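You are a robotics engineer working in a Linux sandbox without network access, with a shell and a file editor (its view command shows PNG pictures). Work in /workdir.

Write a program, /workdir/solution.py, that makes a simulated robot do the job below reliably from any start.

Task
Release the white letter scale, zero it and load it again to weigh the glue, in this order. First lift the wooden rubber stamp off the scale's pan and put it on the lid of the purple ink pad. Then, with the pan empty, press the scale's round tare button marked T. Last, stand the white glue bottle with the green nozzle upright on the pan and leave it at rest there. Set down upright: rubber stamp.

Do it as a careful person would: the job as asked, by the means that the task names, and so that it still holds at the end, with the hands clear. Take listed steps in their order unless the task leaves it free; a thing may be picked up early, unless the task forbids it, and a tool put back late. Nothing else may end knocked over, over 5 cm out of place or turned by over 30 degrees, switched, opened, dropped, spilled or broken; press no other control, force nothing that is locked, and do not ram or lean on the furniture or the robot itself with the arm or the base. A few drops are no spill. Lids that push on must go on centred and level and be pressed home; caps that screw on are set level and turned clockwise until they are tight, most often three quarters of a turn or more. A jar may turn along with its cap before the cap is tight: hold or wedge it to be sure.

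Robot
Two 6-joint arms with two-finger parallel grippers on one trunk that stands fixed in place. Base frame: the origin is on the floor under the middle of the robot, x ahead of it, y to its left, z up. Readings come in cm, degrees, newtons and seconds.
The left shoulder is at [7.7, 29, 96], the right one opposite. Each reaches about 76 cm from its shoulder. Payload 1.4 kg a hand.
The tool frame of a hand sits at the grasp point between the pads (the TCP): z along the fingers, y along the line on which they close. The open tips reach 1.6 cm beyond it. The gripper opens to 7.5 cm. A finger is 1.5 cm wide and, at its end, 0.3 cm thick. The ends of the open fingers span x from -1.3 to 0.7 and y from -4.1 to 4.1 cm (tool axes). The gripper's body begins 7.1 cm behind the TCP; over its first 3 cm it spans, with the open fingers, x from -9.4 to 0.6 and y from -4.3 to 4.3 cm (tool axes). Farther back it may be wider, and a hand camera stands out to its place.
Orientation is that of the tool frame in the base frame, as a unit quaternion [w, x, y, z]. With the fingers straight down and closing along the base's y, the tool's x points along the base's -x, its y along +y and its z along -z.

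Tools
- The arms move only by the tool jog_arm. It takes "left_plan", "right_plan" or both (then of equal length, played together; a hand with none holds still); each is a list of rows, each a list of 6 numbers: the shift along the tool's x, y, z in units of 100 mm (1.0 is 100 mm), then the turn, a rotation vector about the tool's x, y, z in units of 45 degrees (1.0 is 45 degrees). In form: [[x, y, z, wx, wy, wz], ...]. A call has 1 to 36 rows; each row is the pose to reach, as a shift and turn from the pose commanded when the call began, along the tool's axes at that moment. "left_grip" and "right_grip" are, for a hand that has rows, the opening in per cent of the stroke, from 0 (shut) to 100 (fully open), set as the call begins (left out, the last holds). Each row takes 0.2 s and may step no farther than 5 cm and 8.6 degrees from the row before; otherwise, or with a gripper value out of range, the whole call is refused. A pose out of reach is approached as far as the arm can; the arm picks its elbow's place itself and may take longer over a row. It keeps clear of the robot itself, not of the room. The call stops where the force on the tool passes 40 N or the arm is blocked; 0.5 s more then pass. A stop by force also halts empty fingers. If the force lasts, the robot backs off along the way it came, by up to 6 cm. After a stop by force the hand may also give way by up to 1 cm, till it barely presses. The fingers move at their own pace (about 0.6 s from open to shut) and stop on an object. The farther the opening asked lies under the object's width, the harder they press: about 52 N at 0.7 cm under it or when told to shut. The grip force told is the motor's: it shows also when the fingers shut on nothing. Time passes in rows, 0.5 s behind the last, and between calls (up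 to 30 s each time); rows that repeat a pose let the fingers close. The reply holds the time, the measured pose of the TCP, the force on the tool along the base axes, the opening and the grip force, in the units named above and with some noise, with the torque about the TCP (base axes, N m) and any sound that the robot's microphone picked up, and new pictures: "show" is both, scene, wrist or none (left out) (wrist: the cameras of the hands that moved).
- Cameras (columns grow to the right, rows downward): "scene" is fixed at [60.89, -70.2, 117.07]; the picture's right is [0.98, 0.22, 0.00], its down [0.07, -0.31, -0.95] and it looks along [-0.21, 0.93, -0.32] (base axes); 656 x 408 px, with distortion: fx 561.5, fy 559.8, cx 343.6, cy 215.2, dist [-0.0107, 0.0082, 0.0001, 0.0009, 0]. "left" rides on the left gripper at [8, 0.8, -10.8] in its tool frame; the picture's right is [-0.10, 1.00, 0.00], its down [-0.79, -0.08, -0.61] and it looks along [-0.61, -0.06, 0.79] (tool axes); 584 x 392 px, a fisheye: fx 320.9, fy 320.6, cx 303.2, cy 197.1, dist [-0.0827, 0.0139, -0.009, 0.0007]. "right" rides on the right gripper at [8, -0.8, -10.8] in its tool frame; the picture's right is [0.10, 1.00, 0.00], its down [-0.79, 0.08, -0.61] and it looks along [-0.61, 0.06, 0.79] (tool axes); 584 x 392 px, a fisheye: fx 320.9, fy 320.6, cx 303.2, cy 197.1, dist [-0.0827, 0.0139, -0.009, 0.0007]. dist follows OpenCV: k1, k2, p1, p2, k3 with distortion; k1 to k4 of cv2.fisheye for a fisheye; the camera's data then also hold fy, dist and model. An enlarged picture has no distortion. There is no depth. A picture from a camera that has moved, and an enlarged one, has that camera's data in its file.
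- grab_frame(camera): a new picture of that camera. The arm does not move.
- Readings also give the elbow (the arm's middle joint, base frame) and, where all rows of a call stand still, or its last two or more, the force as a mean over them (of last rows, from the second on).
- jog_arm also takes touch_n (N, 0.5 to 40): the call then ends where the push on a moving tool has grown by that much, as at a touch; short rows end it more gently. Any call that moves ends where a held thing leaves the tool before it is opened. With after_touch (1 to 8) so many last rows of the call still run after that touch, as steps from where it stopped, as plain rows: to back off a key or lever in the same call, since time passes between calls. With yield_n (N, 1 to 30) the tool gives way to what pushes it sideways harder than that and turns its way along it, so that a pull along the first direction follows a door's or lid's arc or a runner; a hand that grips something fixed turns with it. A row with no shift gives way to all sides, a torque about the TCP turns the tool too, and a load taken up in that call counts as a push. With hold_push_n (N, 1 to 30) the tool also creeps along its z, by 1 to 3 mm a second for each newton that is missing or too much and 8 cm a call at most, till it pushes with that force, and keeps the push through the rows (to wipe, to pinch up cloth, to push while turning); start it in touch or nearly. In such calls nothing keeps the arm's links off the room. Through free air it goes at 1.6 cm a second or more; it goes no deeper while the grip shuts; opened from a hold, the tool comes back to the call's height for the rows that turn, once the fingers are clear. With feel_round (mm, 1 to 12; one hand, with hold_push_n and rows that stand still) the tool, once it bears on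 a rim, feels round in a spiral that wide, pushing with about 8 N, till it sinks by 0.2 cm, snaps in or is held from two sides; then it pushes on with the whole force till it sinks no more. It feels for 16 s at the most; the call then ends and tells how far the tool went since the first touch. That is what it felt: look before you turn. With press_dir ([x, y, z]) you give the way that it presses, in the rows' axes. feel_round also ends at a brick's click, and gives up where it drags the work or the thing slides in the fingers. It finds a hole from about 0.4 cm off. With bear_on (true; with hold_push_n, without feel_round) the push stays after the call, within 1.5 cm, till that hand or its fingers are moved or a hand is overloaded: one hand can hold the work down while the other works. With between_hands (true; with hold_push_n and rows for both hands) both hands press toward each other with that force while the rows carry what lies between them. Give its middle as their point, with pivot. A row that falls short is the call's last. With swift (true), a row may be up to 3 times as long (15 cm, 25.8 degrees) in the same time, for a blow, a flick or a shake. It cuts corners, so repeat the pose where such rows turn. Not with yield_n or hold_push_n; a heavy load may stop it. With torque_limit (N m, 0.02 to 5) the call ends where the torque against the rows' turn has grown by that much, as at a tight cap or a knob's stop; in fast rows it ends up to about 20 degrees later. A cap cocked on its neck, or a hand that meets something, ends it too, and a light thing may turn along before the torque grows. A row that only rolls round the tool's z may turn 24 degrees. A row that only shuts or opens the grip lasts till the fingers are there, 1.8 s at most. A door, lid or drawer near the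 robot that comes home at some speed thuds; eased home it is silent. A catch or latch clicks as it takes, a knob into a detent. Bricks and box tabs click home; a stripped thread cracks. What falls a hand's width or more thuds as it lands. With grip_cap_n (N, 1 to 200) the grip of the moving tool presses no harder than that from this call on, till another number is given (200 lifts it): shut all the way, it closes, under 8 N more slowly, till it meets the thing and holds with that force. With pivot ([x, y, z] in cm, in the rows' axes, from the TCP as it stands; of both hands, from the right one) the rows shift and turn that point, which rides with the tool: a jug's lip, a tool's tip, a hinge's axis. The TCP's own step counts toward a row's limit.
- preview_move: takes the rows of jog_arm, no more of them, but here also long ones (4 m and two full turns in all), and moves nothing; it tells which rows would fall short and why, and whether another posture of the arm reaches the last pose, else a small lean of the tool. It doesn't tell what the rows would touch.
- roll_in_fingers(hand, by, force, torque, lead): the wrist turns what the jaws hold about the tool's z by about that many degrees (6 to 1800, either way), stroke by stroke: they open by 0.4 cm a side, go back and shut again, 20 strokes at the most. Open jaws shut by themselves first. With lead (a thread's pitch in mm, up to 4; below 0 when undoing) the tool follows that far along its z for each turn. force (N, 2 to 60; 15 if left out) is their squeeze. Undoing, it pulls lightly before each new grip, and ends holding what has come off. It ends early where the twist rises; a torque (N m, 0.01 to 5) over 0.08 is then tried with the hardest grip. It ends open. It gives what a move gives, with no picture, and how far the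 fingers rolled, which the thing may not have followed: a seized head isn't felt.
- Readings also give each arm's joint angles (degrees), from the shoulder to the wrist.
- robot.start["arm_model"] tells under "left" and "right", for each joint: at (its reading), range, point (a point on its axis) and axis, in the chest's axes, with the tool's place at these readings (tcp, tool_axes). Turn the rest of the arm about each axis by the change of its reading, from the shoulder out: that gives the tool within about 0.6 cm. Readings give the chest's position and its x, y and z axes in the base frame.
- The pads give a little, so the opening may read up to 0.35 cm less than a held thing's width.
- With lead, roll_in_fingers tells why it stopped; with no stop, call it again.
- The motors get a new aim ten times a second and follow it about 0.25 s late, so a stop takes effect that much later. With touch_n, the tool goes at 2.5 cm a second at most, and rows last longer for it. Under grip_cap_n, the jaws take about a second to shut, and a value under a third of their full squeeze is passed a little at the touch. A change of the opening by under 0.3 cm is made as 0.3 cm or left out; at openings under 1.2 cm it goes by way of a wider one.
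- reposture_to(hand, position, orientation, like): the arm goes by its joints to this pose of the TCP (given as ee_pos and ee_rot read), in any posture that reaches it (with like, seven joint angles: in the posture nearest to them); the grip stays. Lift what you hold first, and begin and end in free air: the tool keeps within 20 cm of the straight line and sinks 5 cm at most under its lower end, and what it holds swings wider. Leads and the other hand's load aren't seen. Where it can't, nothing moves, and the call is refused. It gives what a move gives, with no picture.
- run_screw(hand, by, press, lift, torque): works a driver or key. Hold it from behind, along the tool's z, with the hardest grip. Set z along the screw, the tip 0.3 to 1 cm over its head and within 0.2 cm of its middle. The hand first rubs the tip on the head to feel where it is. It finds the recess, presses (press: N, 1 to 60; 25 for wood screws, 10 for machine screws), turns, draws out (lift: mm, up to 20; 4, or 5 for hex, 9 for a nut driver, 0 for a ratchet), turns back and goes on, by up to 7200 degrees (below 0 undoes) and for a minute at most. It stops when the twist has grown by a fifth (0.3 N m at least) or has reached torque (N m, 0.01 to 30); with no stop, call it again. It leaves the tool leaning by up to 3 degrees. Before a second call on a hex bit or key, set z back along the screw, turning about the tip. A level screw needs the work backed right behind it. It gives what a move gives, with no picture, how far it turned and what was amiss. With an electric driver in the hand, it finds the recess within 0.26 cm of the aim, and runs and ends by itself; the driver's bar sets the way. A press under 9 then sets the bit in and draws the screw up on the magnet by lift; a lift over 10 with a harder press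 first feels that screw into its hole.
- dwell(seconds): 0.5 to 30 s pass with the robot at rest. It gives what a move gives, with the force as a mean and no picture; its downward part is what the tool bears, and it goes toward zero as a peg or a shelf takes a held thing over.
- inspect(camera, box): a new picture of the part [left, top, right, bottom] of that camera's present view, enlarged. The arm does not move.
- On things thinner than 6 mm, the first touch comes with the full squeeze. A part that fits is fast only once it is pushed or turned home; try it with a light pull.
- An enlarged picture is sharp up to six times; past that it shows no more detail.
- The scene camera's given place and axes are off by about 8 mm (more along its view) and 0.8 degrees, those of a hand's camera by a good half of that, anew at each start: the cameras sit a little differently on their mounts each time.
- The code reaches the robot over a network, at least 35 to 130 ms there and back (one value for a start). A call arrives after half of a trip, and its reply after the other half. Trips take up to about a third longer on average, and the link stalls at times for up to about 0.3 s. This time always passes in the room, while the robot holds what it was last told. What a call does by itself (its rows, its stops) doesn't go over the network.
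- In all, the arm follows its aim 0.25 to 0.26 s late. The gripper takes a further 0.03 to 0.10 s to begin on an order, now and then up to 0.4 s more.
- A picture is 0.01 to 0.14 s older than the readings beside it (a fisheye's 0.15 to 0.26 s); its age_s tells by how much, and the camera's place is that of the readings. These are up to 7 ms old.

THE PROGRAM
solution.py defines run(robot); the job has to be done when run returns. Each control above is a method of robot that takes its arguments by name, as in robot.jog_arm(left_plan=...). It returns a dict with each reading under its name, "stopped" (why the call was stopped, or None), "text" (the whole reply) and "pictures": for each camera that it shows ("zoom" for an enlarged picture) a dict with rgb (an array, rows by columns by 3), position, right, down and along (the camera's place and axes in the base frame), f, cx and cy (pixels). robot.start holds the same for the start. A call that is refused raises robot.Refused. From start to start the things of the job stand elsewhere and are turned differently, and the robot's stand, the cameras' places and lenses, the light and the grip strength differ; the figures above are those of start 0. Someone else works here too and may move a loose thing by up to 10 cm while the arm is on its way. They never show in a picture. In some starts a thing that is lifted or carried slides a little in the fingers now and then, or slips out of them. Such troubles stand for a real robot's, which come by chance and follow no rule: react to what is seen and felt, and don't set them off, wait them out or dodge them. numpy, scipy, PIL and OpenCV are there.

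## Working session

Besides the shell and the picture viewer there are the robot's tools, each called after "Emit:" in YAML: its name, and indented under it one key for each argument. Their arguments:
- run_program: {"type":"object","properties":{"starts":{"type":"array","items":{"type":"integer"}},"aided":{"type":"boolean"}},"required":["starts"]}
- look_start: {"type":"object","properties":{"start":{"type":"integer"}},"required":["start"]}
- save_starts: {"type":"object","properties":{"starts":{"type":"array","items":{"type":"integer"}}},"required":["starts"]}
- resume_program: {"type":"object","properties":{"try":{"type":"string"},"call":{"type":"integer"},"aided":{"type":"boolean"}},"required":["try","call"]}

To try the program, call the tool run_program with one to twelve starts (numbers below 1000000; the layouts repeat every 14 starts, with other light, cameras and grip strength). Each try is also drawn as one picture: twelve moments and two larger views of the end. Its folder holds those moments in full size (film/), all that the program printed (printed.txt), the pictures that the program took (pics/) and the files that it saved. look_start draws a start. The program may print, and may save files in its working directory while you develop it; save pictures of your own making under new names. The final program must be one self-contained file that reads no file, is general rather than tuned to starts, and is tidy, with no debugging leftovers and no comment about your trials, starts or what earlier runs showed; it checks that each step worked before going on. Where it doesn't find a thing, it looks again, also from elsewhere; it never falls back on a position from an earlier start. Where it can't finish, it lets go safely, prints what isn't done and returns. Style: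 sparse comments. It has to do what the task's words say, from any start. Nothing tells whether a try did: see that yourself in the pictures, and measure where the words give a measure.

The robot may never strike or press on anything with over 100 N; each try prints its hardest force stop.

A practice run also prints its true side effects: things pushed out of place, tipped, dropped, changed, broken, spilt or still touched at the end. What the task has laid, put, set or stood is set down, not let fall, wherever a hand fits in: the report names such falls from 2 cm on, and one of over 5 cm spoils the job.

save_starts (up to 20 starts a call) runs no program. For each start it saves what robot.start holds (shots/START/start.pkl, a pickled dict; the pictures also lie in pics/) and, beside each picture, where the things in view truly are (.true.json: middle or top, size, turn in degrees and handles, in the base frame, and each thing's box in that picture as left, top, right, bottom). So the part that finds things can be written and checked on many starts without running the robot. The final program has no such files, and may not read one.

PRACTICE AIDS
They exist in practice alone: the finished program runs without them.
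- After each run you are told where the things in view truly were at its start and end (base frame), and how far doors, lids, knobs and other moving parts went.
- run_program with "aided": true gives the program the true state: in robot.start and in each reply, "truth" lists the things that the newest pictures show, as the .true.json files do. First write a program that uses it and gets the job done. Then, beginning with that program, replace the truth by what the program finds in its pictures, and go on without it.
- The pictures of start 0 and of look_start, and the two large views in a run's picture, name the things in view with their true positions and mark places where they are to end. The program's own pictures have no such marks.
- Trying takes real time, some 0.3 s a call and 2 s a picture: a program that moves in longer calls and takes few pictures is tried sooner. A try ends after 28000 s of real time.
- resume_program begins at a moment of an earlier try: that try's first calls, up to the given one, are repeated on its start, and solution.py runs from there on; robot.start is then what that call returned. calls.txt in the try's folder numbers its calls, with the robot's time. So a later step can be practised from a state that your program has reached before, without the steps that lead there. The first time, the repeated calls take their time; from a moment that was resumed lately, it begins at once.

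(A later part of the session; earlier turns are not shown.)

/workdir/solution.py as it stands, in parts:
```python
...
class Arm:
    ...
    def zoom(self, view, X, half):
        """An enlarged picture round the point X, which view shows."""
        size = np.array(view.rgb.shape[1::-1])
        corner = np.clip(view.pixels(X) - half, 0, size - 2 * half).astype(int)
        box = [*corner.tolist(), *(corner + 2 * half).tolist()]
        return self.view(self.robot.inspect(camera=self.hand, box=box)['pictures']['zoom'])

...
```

View /workdir/dev/layout7_ends.png

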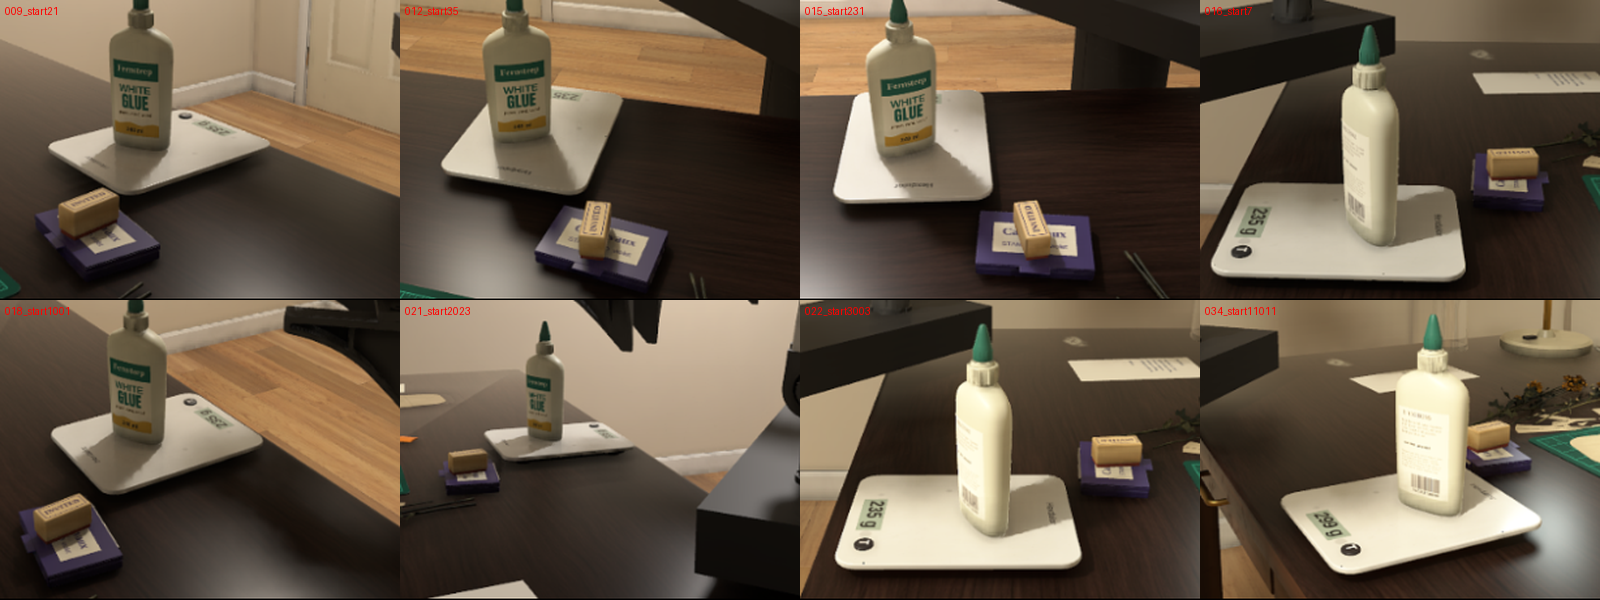

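```bash
cd /workdir && ls runs/035_start11011/pics | tail -20; python3 - <<'E'
import glob
from PIL import Image, ImageDraw
fs=sorted(glob.glob('/workdir/runs/035_start11011/pics/*zoom.png'))[-6:]
M=Image.new('RGB',(3*500,2*480))
for i,f in enumerate(fs):
    im=Image.open(f).convert('RGB').resize((500,480),Image.LANCZOS)
    ImageDraw.Draw(im).text((5,5),f.split('/')[-1],fill=(255,0,0))
    M.paste(im,((i%3)*500,(i//3)*480))
M.save('/workdir/dev/probe11011.png')
E
sed -n 1295,1440p solution.py
```

```text
154_scene.json
154_scene.png
155_zoom.json
155_zoom.png
157_zoom.json
157_zoom.png
159_zoom.json
159_zoom.png
161_zoom.json
161_zoom.png
164_zoom.json
164_zoom.png
166_zoom.json
166_zoom.png
            stopped = arm.nudge(np.r_[p[:2], here[0][2] + .9 * way[2]], R, step=1.2)
            self.check_held(arm, *names)
            if stopped:
                raise Trouble(f'the {name} has slipped or caught on something')
        raise Trouble(f'the {name} cannot be brought there')

    def set_down(self, arm, pose):
        """Lower the held thing till its support stops the hand, and let go."""
        for _ in range(16):
            sunk = arm.sink(1.0 if arm.lag() > 0 else .6, pose)
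            above = arm.pose()[0][2] - pose[0][2]
            if arm.width < 1 or sunk < .2 and arm.lag() < -1.2 - np.clip(above, 0, 1.2):
                break
        arm.sink(min(0, arm.lag() + .6))
        self.let_go(arm)

    def let_go(self, arm):
        thing, arm.held = in_room(arm.held, arm.pose()), None
        foot = np.r_[thing.p[:2], self.world.support(thing.p[None])]
        self.world.things[thing.name] = Thing(thing.name, foot, turn(thing.yaw))
        arm.grip(7.5)

    def back_off(self, arm):
        p, R = arm.pose()
        arm.nudge(*raised(backed((p, R), 10), .7), step=1.5)

    def recover(self):
        """Put down what is held and get the hands clear of the things."""
        for arm in self.arms:
            if arm.held and arm.width > 1:
                thing = in_room(arm.held, arm.pose())
                self.set_down(arm, setting(arm.held, arm.pose()[1], np.r_[thing.p[:2], self.footing(thing)[1]]))
            elif arm.held:
                self.let_go(arm)
            if not arm.parked and 'scale' in self.world.things and room(self.world, arm.pose(), 7.5) < 2.5:
                arm.grip(7.5)
                self.back_off(arm)

    def placed(self, name):
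        """Whether the thing rests on the lid or the pan, whichever is its place."""
        base, middle, half = PLACE[name]
        local = self.world[base].local(self.world[name].bulk()) - middle
        return (np.abs(local[:, :2]) < half).all() and local[:, 2].min() > -.8

    def move(self, name, spot_now, names=()):
        """Put the thing on spot_now(); tells whether there was a way to."""
        grasp = best_grasp(self.arms, self.world, name, spot_now(), self.failed)
        if grasp:
            self.failed.append(grasp)
            self.take(grasp)
            self.failed.pop()
            self.set_down(grasp.arm, self.carry(grasp.arm, spot_now, names))
            self.back_off(grasp.arm)
            self.look(grasp.arm, *names, name)
            if name not in self.seen:
                self.locate(name)
        return bool(grasp)

    def clear_pan(self):
        if not self.world.things:
            self.survey()
        for name in ('pad', 'bottle', 'stamp'):
            if name not in self.world.things or name == 'stamp':
                self.locate(name)
        if self.placed('stamp'):
            return
        if not self.move('stamp', lambda: self.world['pad'].at(LID_Z * UP), ['pad']):
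            for offset in ([0, 0, 0], [-4, 3, 0], [-4, -3, 0]):
                spot = self.world['scale'].at(PAN + offset)
                if flat(spot - self.world['stamp'].p) > 2 and self.move('stamp', lambda: spot):
                    break
        if not self.placed('stamp'):
            raise Trouble('the stamp is not on the lid yet')

    def tare(self):
        def over(height):
            return lambda scale: (scale.at(BUTTON) + height * UP - R @ [.3, 0, 1.6], R)

        options = []
        for arm in self.arms:
            for tilt in (15, 22, 30):
                R = tool(radial(arm, self.world['scale'].at(BUTTON)), tilt * DEG)
                cost = tilt / 50 + .7 * self.missed.count(arm)
                options.append((ease(arm, self.world, over(1)(self.world['scale']), 0) - cost, arm, R))
        _, arm, R = max(options, key=lambda o: o[0])
        self.use(arm)
        arm.grip(0, hold=0)
        self.close_in(arm, 'scale', [lambda scale: backed(over(1)(scale), 8), over(4), over(1.2)])
        if not self.view.placed_well or arm.settle(*over(1)(self.world['scale'])) > .5:
            raise Trouble('the hand did not get over the button')
        pose, clicked = over(0)(self.world['scale']), False
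        while not clicked and arm.lag() > -7 and arm.force[2] < 32 and arm.pose()[0][2] > pose[0][2] - 1.2:
            arm.sink(.5 if arm.lag() > -1.5 else 1, pose)
            clicked = 'click' in str(arm.reply.get('heard'))
        for _ in range(2 * clicked):
            arm.sink(.7, pose, hold=1)
        arm.move(raised(pose, 3), backed(raised(pose, 3), 6), step=2)
        if not clicked:
            self.missed.append(arm)
            arm.surveyed = arm.calibrated = False
            raise Trouble('the button did not click')

    def weigh(self):
        self.locate('bottle')
        if not self.placed('bottle'):
            self.move('bottle', lambda: self.world['scale'].at(PAN))
            self.finish()
        if not self.placed('bottle'):
            raise Trouble('the bottle is not on the pan')

    def review(self):
        self.watch('bottle', 'pad', 'stamp')
        if not self.placed('stamp'):
            self.clear_pan()
        if not self.placed('bottle'):
            self.weigh()
        if not self.world['stamp'].upright:
            raise Trouble('the stamp has toppled')

    def persist(self, step, tries=10):
        for self.setbacks in range(tries):
            try:
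                if self.setbacks:
                    self.recover()
                step()
                return True
            except (Trouble, self.robot.Refused, np.linalg.LinAlgError) as trouble:
                print(f'Setback: {trouble}.')
        return False

    def finish(self):
        self.recover()
        for arm in self.arms:
            self.park(arm)


def run(robot):
    job = Job(robot)
    steps = {'put the stamp on the ink pad': job.clear_pan, 'press the tare button': job.tare,
             'stand the glue on the pan': job.weigh, 'leave both upright in their places': job.review}
    for name in list(steps):
        if not job.persist(steps[name]):
            break
        del steps[name]
    job.persist(job.finish, tries=3)
    print('Not done: ' + '; '.join(steps) + '.' if steps else 'Done.')
```

View /workdir/dev/probe11011.png

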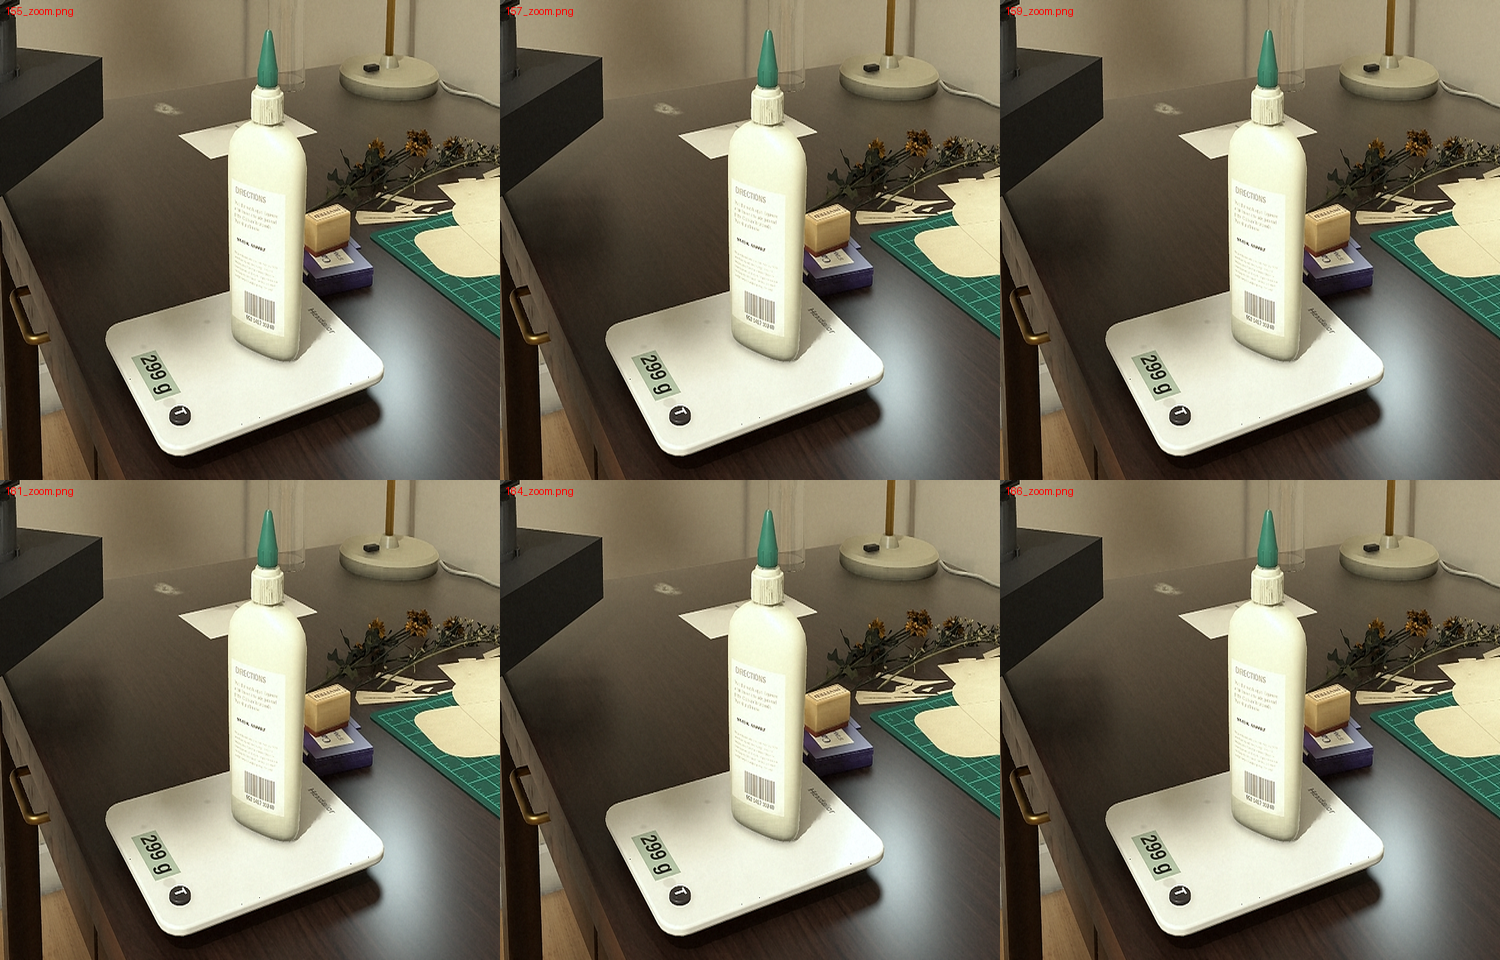

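```bash
cd /workdir && python3 - <<'E'
import glob, numpy as np
from PIL import Image
for f in sorted(glob.glob('/workdir/runs/035_start11011/pics/*zoom.png'))[-6:]:
    a=np.asarray(Image.open(f).convert('RGB')).astype(float); h,w,_=a.shape
    s=a[:int(.2*h),int(.45*w):int(.62*w)]
    m=(s[...,1]-s[...,0]>25)
    y,x=np.nonzero(m); print(f[-12:],a.shape,m.sum(),round(x.mean(),2),round(y.mean(),2))
E
cat > solution.py <<'E'
import numpy as np
from scipy.spatial.transform import Rotation as Rot

def run(robot):
    r = robot.start
    def go(r, dz, n, **k):
        w, x, y, z = r['left_ee_rot']
        d = Rot.from_quat([x, y, z, w]).inv().apply([0, 0, dz / 10])
        r = robot.jog_arm(left_plan=[[*map(float, d * (i + 1) / n), 0, 0, 0] for i in range(n)], **k)
        print(dz, r['left_ee_pos'], r['left_grip_width'], r['stopped'])
        return r
    def look():
        robot.dwell(seconds=2)
        robot.inspect(camera="scene", box=[255, 170, 495, 400])
    z0 = r['left_ee_pos'][2]
    print(r['left_ee_pos'], r['left_grip_width'])
    r = go(r, 3.5, 8)
    look()
    for _ in range(12):
        before = r['left_ee_pos'][2]
        r = go(r, -.5, 3)
        if r['left_ee_pos'][2] < z0 + .25 and before - r['left_ee_pos'][2] < .15:
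            break
    r = go(r, 0, 4, left_grip=100)
    look()
    r = robot.jog_arm(left_plan=[[0, 0, -.1 * (i + 1), 0, 0, 0] for i in range(10)])
    look()
E
```

```text
155_zoom.png (412, 656, 3) 936 55.61 53.85
157_zoom.png (412, 656, 3) 935 55.59 53.8
159_zoom.png (412, 656, 3) 938 55.59 53.87
161_zoom.png (412, 656, 3) 935 55.56 53.77
164_zoom.png (412, 656, 3) 936 55.58 53.81
166_zoom.png (412, 656, 3) 938 55.59 53.8
```

Emit:
resume_program:
  try: "034_start11011"
  call: 125

```text
start 11011: the program ran to its end; ended at 146 s after 12 calls; force stops 0; side effects: none; picture: runs/036_start11011/film.png
truly, at the start (base frame, cm): rubber stamp middle [57.8, 6.6, 79.2], turned -141.0 degrees; ink pad middle [55.2, 22.7, 76.6], turned 128.0 degrees; letter scale tare button middle [49.4, -7.8, 77.9], slid to -0.0 (shut 0.0, open 0.2); glue bottle middle [67.9, 12.8, 84.2], turned 161.0 degrees; letter scale pan top [52.9, 3.4, 77.8], turned -45.0 degrees; ink pad lid middle [55.1, 22.6, 77.4], turned to -0.0 degrees (shut 0.0, open 125.0); left table drawer middle [29.4, 32.3, 66.4], slid to 0.0 (shut 0.0, open 31.0); letter scale middle [51.6, 2.1, 76.9], turned -45.0 degrees; glue nozzle middle [67.9, 12.8, 93.5], turned to 0.0 degrees (shut 0.0, open 180.0); long thin paper wedge middle [62.0, 36.5, 76.0], its own corners [[57.3, 35.1, 76.0], [57.9, 33.8, 76.0], [66.7, 38.5, 76.0], [66.3, 38.8, 76.0]], 100% lying open; long wide paper wedge middle [62.5, 37.9, 76.0], its own corners [[57.1, 37.1, 76.1], [57.2, 35.2, 76.0], [67.7, 39.7, 76.1], [57.1, 37.1, 76.1]], 100% lying open; letter middle [36.0, 57.3, 76.0], its own corners [[25.3, 52.6, 76.0], [33.3, 45.9, 76.0], [46.8, 62.0, 76.0], [38.8, 68.7, 76.0]], 100% lying open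; paper strip middle [61.5, 42.6, 76.0], its own corners [[58.9, 42.4, 76.0], [63.7, 41.4, 76.0], [64.1, 43.1, 76.0], [59.2, 43.6, 76.0]], 100% lying open; paper strip middle [63.4, 40.0, 76.0], its own corners [[61.4, 38.0, 76.0], [61.4, 38.0, 76.0], [65.1, 41.6, 76.0], [63.4, 40.9, 76.0]], 100% lying open; chrysanthemum spray middle [55.9, 45.4, 78.2], turned -45.0 degrees; short paper wedge middle [66.2, 43.0, 76.0], its own corners [[64.0, 42.6, 76.0], [63.9, 41.0, 76.1], [68.5, 44.1, 76.1], [64.0, 42.6, 76.0]], 100% lying open
truly, at the end (base frame, cm): rubber stamp middle [55.7, 22.8, 78.9], turned -129.0 degrees; ink pad middle [55.2, 22.7, 76.6], turned 128.0 degrees; letter scale tare button middle [49.4, -7.8, 77.9], slid to -0.0 (shut 0.0, open 0.2); glue bottle middle [51.7, 4.1, 86.0], turned 159.0 degrees; letter scale pan top [52.9, 3.4, 77.8], turned -45.0 degrees; glue nozzle middle [51.7, 4.1, 95.3], turned to 0.0 degrees (shut 0.0, open 180.0); letter scale middle [51.6, 2.1, 76.9], turned -45.0 degrees; ink pad lid middle [55.1, 22.6, 77.4], turned to -0.0 degrees (shut 0.0, open 125.0); long thin paper wedge middle [62.0, 36.5, 76.0], its own corners [[57.3, 35.1, 76.0], [57.9, 33.8, 76.0], [66.7, 38.5, 76.0], [66.3, 38.8, 76.0]], 100% lying open; long wide paper wedge middle [62.5, 37.9, 76.0], its own corners [[57.1, 37.1, 76.1], [57.2, 35.2, 76.0], [67.7, 39.7, 76.1], [57.1, 37.1, 76.1]], 100% lying open; left table drawer middle [29.4, 32.3, 66.4], slid to 0.0 (shut 0.0, open 31.0)
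truly, parts that move: letter scale tare button slides from 0 (shut) to 2 (open) mm: -0 at the start, -0 to 2 on the way, -0 at the end; ink pad lid turns from 0 (shut) to 125 (open) degrees: -0 at the start, -0 to -0 on the way, -0 at the end; left table drawer slides from 0 (shut) to 310 (open) mm: 0 at the start, 0 to 0 on the way, 0 at the end; glue nozzle turns from 0 (shut) to 180 (open) degrees: 0 at the start, 0 to 0 on the way, 0 at the end; right table drawer slides from 0 (shut) to 310 (open) mm: 0 at the start, 0 to 0 on the way, 0 at the end
[54.06, 3.31, 92.01] 2.75
3.5 [52.97, 3.88, 92.29] 2.75 None
-0.5 [53.01, 3.93, 92.29] 2.75 None
-0.5 [53.03, 3.87, 92.36] 2.75 None
-0.5 [53.19, 3.8, 92.22] 2.75 None
0 [53.61, 3.48, 92.98] 7.5 None
```

```bash
cd /workdir && cp dev/final_candidate2.py solution.py && md5sum solution.py && d=$(ls -d runs/* | tail -1) && echo $d && cat $d/printed.txt && python3 - "$d" <<'E'
import glob,sys
from PIL import Image, ImageDraw
fs=sorted(glob.glob(sys.argv[1]+'/pics/*zoom.png'))[-3:]
M=Image.new('RGB',(3*520,500))
for i,f in enumerate(fs):
    im=Image.open(f).convert('RGB').resize((520,500),Image.LANCZOS)
    ImageDraw.Draw(im).text((5,5),f.split('/')[-1],fill=(255,0,0))
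    M.paste(im,(i*520,0))
M.save('/workdir/dev/probe11011b.png')
E
```

```text
19547bbdf36c460e2e8cf00d7b9bc36a  solution.py
runs/036_start11011
[54.06, 3.31, 92.01] 2.75
3.5 [52.97, 3.88, 92.29] 2.75 None
-0.5 [53.01, 3.93, 92.29] 2.75 None
-0.5 [53.03, 3.87, 92.36] 2.75 None
-0.5 [53.19, 3.8, 92.22] 2.75 None
0 [53.61, 3.48, 92.98] 7.5 None
```

View /workdir/dev/probe11011b.png

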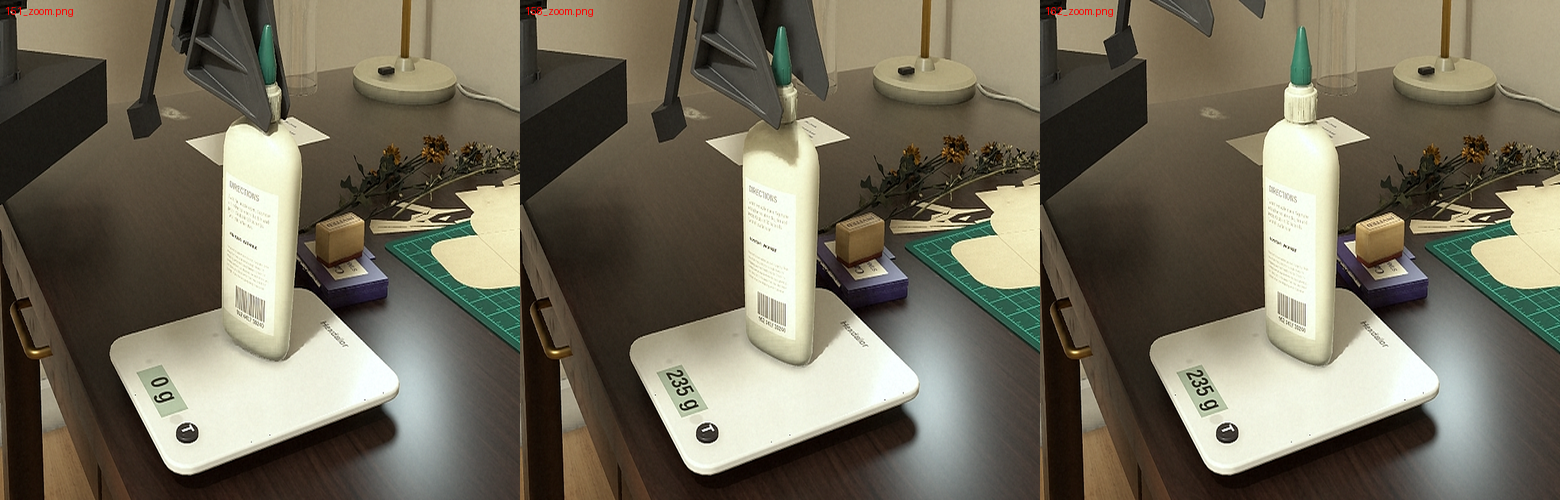

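```bash
cd /workdir && cat > dev/displays.py <<'E'
import glob,sys,re,cv2,numpy as np
from PIL import Image, ImageDraw
def crop(f):
    im=Image.open(f).convert('RGB'); a=np.asarray(im).astype(float)
    b=cv2.GaussianBlur(a,(0,0),.7); R,G,B=b[...,0],b[...,1],b[...,2]
    m=((G-R>-1)&(G-B>8)&(G>70)&((G-np.minimum(R,B))/np.maximum(G,1)<.33)&(G-R<25)).astype(np.uint8)
    m[:150]=0
    m=cv2.morphologyEx(m,cv2.MORPH_CLOSE,np.ones((5,5),np.uint8))
    n,l,st,c=cv2.connectedComponentsWithStats(m)
    best=None
    for i in range(1,n):
        if st[i,4]<25: continue
        k=(l==i).astype(np.uint8)
        ringm=(cv2.dilate(k,np.ones((13,13),np.uint8))>0)&~(cv2.dilate(k,np.ones((5,5),np.uint8))>0)
        px=a[ringm]; white=((px.min(1)>110)&(px.min(1)/px.max(1)>.76)&(px[:,0]>=px[:,1]-2)).mean()
        s=min(st[i,4],600)*white**4
        if best is None or s>best[0]: best=(s,c[i])
    x,y=best[1] if best else (320,300)
    return im.crop((int(x-32),int(y-26),int(x+32),int(y+26))).resize((160,130),Image.LANCZOS)
ds=[d for d in sorted(glob.glob('/workdir/runs/*_start*')) if int(sys.argv[1])<=int(d.split('/')[-1][:3])<=int(sys.argv[2]) and glob.glob(d+'/film/*.png')]
M=Image.new('RGB',(1600,130*((len(ds)+9)//10)))
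for i,d in enumerate(ds):
    c=crop(sorted(glob.glob(d+'/film/*.png'))[-1])
    ImageDraw.Draw(c).text((2,2),d.split('/')[-1].replace('start',''),fill=(255,0,0))
    M.paste(c,((i%10)*160,(i//10)*130))
M.save(sys.argv[3]); print(len(ds))
E
python3 dev/displays.py 0 34 dev/all_displays.png
cat > solution.py <<'E'
def run(robot):
    def look():
        robot.inspect(camera="scene", box=[255, 170, 495, 400])
    look()
    robot.dwell(seconds=1)
    look()
E
```

```text
126/workdir/dev/displays.py:15: RuntimeWarning: invalid value encountered in divide
  px=a[ringm]; white=((px.min(1)>110)&(px.min(1)/px.max(1)>.76)&(px[:,0]>=px[:,1]-2)).mean()
```

Emit:
resume_program:
  try: "034_start11011"
  call: 125

```text
start 11011: the program ran to its end; ended at 130 s after 3 calls; force stops 0; side effects: glue bottle is still touched; picture: runs/037_start11011/film.png
truly, at the start (base frame, cm): rubber stamp middle [57.8, 6.6, 79.2], turned -141.0 degrees; ink pad middle [55.2, 22.7, 76.6], turned 128.0 degrees; letter scale tare button middle [49.4, -7.8, 77.9], slid to -0.0 (shut 0.0, open 0.2); glue bottle middle [67.9, 12.8, 84.2], turned 161.0 degrees; letter scale pan top [52.9, 3.4, 77.8], turned -45.0 degrees; ink pad lid middle [55.1, 22.6, 77.4], turned to -0.0 degrees (shut 0.0, open 125.0); left table drawer middle [29.4, 32.3, 66.4], slid to 0.0 (shut 0.0, open 31.0); letter scale middle [51.6, 2.1, 76.9], turned -45.0 degrees; glue nozzle middle [67.9, 12.8, 93.5], turned to 0.0 degrees (shut 0.0, open 180.0); long thin paper wedge middle [62.0, 36.5, 76.0], its own corners [[57.3, 35.1, 76.0], [57.9, 33.8, 76.0], [66.7, 38.5, 76.0], [66.3, 38.8, 76.0]], 100% lying open; long wide paper wedge middle [62.5, 37.9, 76.0], its own corners [[57.1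, 37.1, 76.1], [57.2, 35.2, 76.0], [67.7, 39.7, 76.1], [57.1, 37.1, 76.1]], 100% lying open; letter middle [36.0, 57.3, 76.0], its own corners [[25.3, 52.6, 76.0], [33.3, 45.9, 76.0], [46.8, 62.0, 76.0], [38.8, 68.7, 76.0]], 100% lying open; paper strip middle [61.5, 42.6, 76.0], its own corners [[58.9, 42.4, 76.0], [63.7, 41.4, 76.0], [64.1, 43.1, 76.0], [59.2, 43.6, 76.0]], 100% lying open; paper strip middle [63.4, 40.0, 76.0], its own corners [[61.4, 38.0, 76.0], [61.4, 38.0, 76.0], [65.1, 41.6, 76.0], [63.4, 40.9, 76.0]], 100% lying open; chrysanthemum spray middle [55.9, 45.4, 78.2], turned -45.0 degrees; short paper wedge middle [66.2, 43.0, 76.0], its own corners [[64.0, 42.6, 76.0], [63.9, 41.0, 76.1], [68.5, 44.1, 76.1], [64.0, 42.6, 76.0]], 100% lying open
truly, at the end (base frame, cm): rubber stamp middle [55.7, 22.8, 78.9], turned -129.0 degrees; ink pad middle [55.2, 22.7, 76.6], turned 128.0 degrees; letter scale tare button middle [49.4, -7.8, 77.9], slid to -0.0 (shut 0.0, open 0.2); glue bottle middle [53.4, 3.2, 86.1], turned 162.0 degrees; letter scale pan top [52.9, 3.4, 77.8], turned -45.0 degrees; glue nozzle middle [53.1, 3.2, 95.4], turned to 0.0 degrees (shut 0.0, open 180.0); letter scale middle [51.6, 2.1, 76.9], turned -45.0 degrees; ink pad lid middle [55.1, 22.6, 77.4], turned to -0.0 degrees (shut 0.0, open 125.0); paper scrap middle [75.9, 27.8, 76.3], its own corners [[74.9, 27.8, 76.3], [76.7, 26.4, 76.3], [76.7, 26.4, 76.3], [76.1, 29.2, 76.3]], 100% lying open; long thin paper wedge middle [62.0, 36.5, 76.0], its own corners [[57.3, 35.1, 76.0], [57.9, 33.8, 76.0], [66.7, 38.5, 76.0], [66.3, 38.8, 76.0]], 100% lying open; cutting mat middle [77.7, 28.3, 76.1], turned -45.0 degrees; long wide paper wedge middle [62.5, 37.9, 76.0],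 its own corners [[57.1, 37.1, 76.1], [57.2, 35.2, 76.0], [67.7, 39.7, 76.1], [57.1, 37.1, 76.1]], 100% lying open; paper scrap middle [62.7, 40.4, 76.0], its own corners [[61.9, 40.2, 76.0], [62.0, 39.0, 76.0], [63.4, 41.2, 76.0], [63.4, 41.3, 76.0]], 100% lying open; paper strip middle [63.4, 40.0, 76.0], its own corners [[61.4, 38.0, 76.0], [61.4, 38.0, 76.0], [65.1, 41.6, 76.0], [63.4, 40.9, 76.0]], 100% lying open; ruler middle [90.4, 12.8, 76.3], turned 10.0 degrees; paper scrap middle [66.2, 41.1, 76.0], its own corners [[65.2, 40.4, 76.0], [66.2, 40.3, 76.0], [66.2, 40.3, 76.0], [66.6, 41.8, 76.0]], 100% lying open
truly, parts that move: letter scale tare button slides from 0 (shut) to 2 (open) mm: -0 at the start, -0 to -0 on the way, -0 at the end; ink pad lid turns from 0 (shut) to 125 (open) degrees: -0 at the start, -0 to -0 on the way, -0 at the end; left table drawer slides from 0 (shut) to 310 (open) mm: 0 at the start, 0 to 0 on the way, 0 at the end; glue nozzle turns from 0 (shut) to 180 (open) degrees: 0 at the start, 0 to 0 on the way, 0 at the end
```

Emit:
resume_program:
  try: "034_start11011"
  call: 126

```text
start 11011: the program ran to its end; ended at 131 s after 3 calls; force stops 0; side effects: none; picture: runs/038_start11011/film.png
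truly, at the start (base frame, cm): rubber stamp middle [57.8, 6.6, 79.2], turned -141.0 degrees; ink pad middle [55.2, 22.7, 76.6], turned 128.0 degrees; letter scale tare button middle [49.4, -7.8, 77.9], slid to -0.0 (shut 0.0, open 0.2); glue bottle middle [67.9, 12.8, 84.2], turned 161.0 degrees; letter scale pan top [52.9, 3.4, 77.8], turned -45.0 degrees; ink pad lid middle [55.1, 22.6, 77.4], turned to -0.0 degrees (shut 0.0, open 125.0); left table drawer middle [29.4, 32.3, 66.4], slid to 0.0 (shut 0.0, open 31.0); letter scale middle [51.6, 2.1, 76.9], turned -45.0 degrees; glue nozzle middle [67.9, 12.8, 93.5], turned to 0.0 degrees (shut 0.0, open 180.0); long thin paper wedge middle [62.0, 36.5, 76.0], its own corners [[57.3, 35.1, 76.0], [57.9, 33.8, 76.0], [66.7, 38.5, 76.0], [66.3, 38.8, 76.0]], 100% lying open; long wide paper wedge middle [62.5, 37.9, 76.0], its own corners [[57.1, 37.1, 76.1], [57.2, 35.2, 76.0], [67.7, 39.7, 76.1], [57.1, 37.1, 76.1]], 100% lying open; letter middle [36.0, 57.3, 76.0], its own corners [[25.3, 52.6, 76.0], [33.3, 45.9, 76.0], [46.8, 62.0, 76.0], [38.8, 68.7, 76.0]], 100% lying open; paper strip middle [61.5, 42.6, 76.0], its own corners [[58.9, 42.4, 76.0], [63.7, 41.4, 76.0], [64.1, 43.1, 76.0], [59.2, 43.6, 76.0]], 100% lying open; paper strip middle [63.4, 40.0, 76.0], its own corners [[61.4, 38.0, 76.0], [61.4, 38.0, 76.0], [65.1, 41.6, 76.0], [63.4, 40.9, 76.0]], 100% lying open; chrysanthemum spray middle [55.9, 45.4, 78.2], turned -45.0 degrees; short paper wedge middle [66.2, 43.0, 76.0], its own corners [[64.0, 42.6, 76.0], [63.9, 41.0, 76.1], [68.5, 44.1, 76.1], [64.0, 42.6, 76.0]], 100% lying open
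truly, at the end (base frame, cm): rubber stamp middle [55.7, 22.8, 78.9], turned -129.0 degrees; ink pad middle [55.2, 22.7, 76.6], turned 128.0 degrees; letter scale tare button middle [49.4, -7.8, 77.9], slid to -0.0 (shut 0.0, open 0.2); glue bottle middle [53.6, 3.1, 86.0], turned 164.0 degrees; letter scale pan top [52.9, 3.4, 77.8], turned -45.0 degrees; glue nozzle middle [53.6, 3.1, 95.3], turned to 0.0 degrees (shut 0.0, open 180.0); letter scale middle [51.6, 2.1, 76.9], turned -45.0 degrees; ink pad lid middle [55.1, 22.6, 77.4], turned to -0.0 degrees (shut 0.0, open 125.0); paper scrap middle [75.9, 27.8, 76.3], its own corners [[74.9, 27.8, 76.3], [76.7, 26.4, 76.3], [76.7, 26.4, 76.3], [76.1, 29.2, 76.3]], 100% lying open; long thin paper wedge middle [62.0, 36.5, 76.0], its own corners [[57.3, 35.1, 76.0], [57.9, 33.8, 76.0], [66.7, 38.5, 76.0], [66.3, 38.8, 76.0]], 100% lying open; long wide paper wedge middle [62.5, 37.9, 76.0], its own corners [[57.1, 37.1, 76.1], [57.2, 35.2, 76.0], [67.7, 39.7, 76.1], [57.1, 37.1, 76.1]], 100% lying open; cutting mat middle [77.7, 28.3, 76.1], turned -45.0 degrees; paper scrap middle [62.7, 40.4, 76.0], its own corners [[61.9, 40.2, 76.0], [62.0, 39.0, 76.0], [63.4, 41.2, 76.0], [63.4, 41.3, 76.0]], 100% lying open; paper strip middle [63.4, 40.0, 76.0], its own corners [[61.4, 38.0, 76.0], [61.4, 38.0, 76.0], [65.1, 41.6, 76.0], [63.4, 40.9, 76.0]], 100% lying open; ruler middle [90.4, 12.8, 76.3], turned 10.0 degrees; paper scrap middle [66.2, 41.1, 76.0], its own corners [[65.2, 40.4, 76.0], [66.2, 40.3, 76.0], [66.2, 40.3, 76.0], [66.6, 41.8, 76.0]], 100% lying open
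truly, parts that move: letter scale tare button slides from 0 (shut) to 2 (open) mm: -0 at the start, -0 to -0 on the way, -0 at the end; ink pad lid turns from 0 (shut) to 125 (open) degrees: -0 at the start, -0 to -0 on the way, -0 at the end; left table drawer slides from 0 (shut) to 310 (open) mm: 0 at the start, 0 to 0 on the way, 0 at the end; glue nozzle turns from 0 (shut) to 180 (open) degrees: 0 at the start, 0 to 0 on the way, 0 at the end
```

```bash
cd /workdir && cp dev/final_candidate2.py solution.py && md5sum solution.py && python3 - <<'E'
import glob,sys
from PIL import Image, ImageDraw
fs=[f for d in sorted(glob.glob('/workdir/runs/*_start*'))[-2:] for f in sorted(glob.glob(d+'/pics/*zoom.png'))[-2:]]
M=Image.new('RGB',(4*400,390))
for i,f in enumerate(fs):
    im=Image.open(f).convert('RGB').resize((400,390),Image.LANCZOS)
    ImageDraw.Draw(im).text((5,5),f[14:],fill=(255,0,0))
    M.paste(im,(i*400,0))
M.save('/workdir/dev/probe11011c.png')
E
```

```text
19547bbdf36c460e2e8cf00d7b9bc36a  solution.py
```

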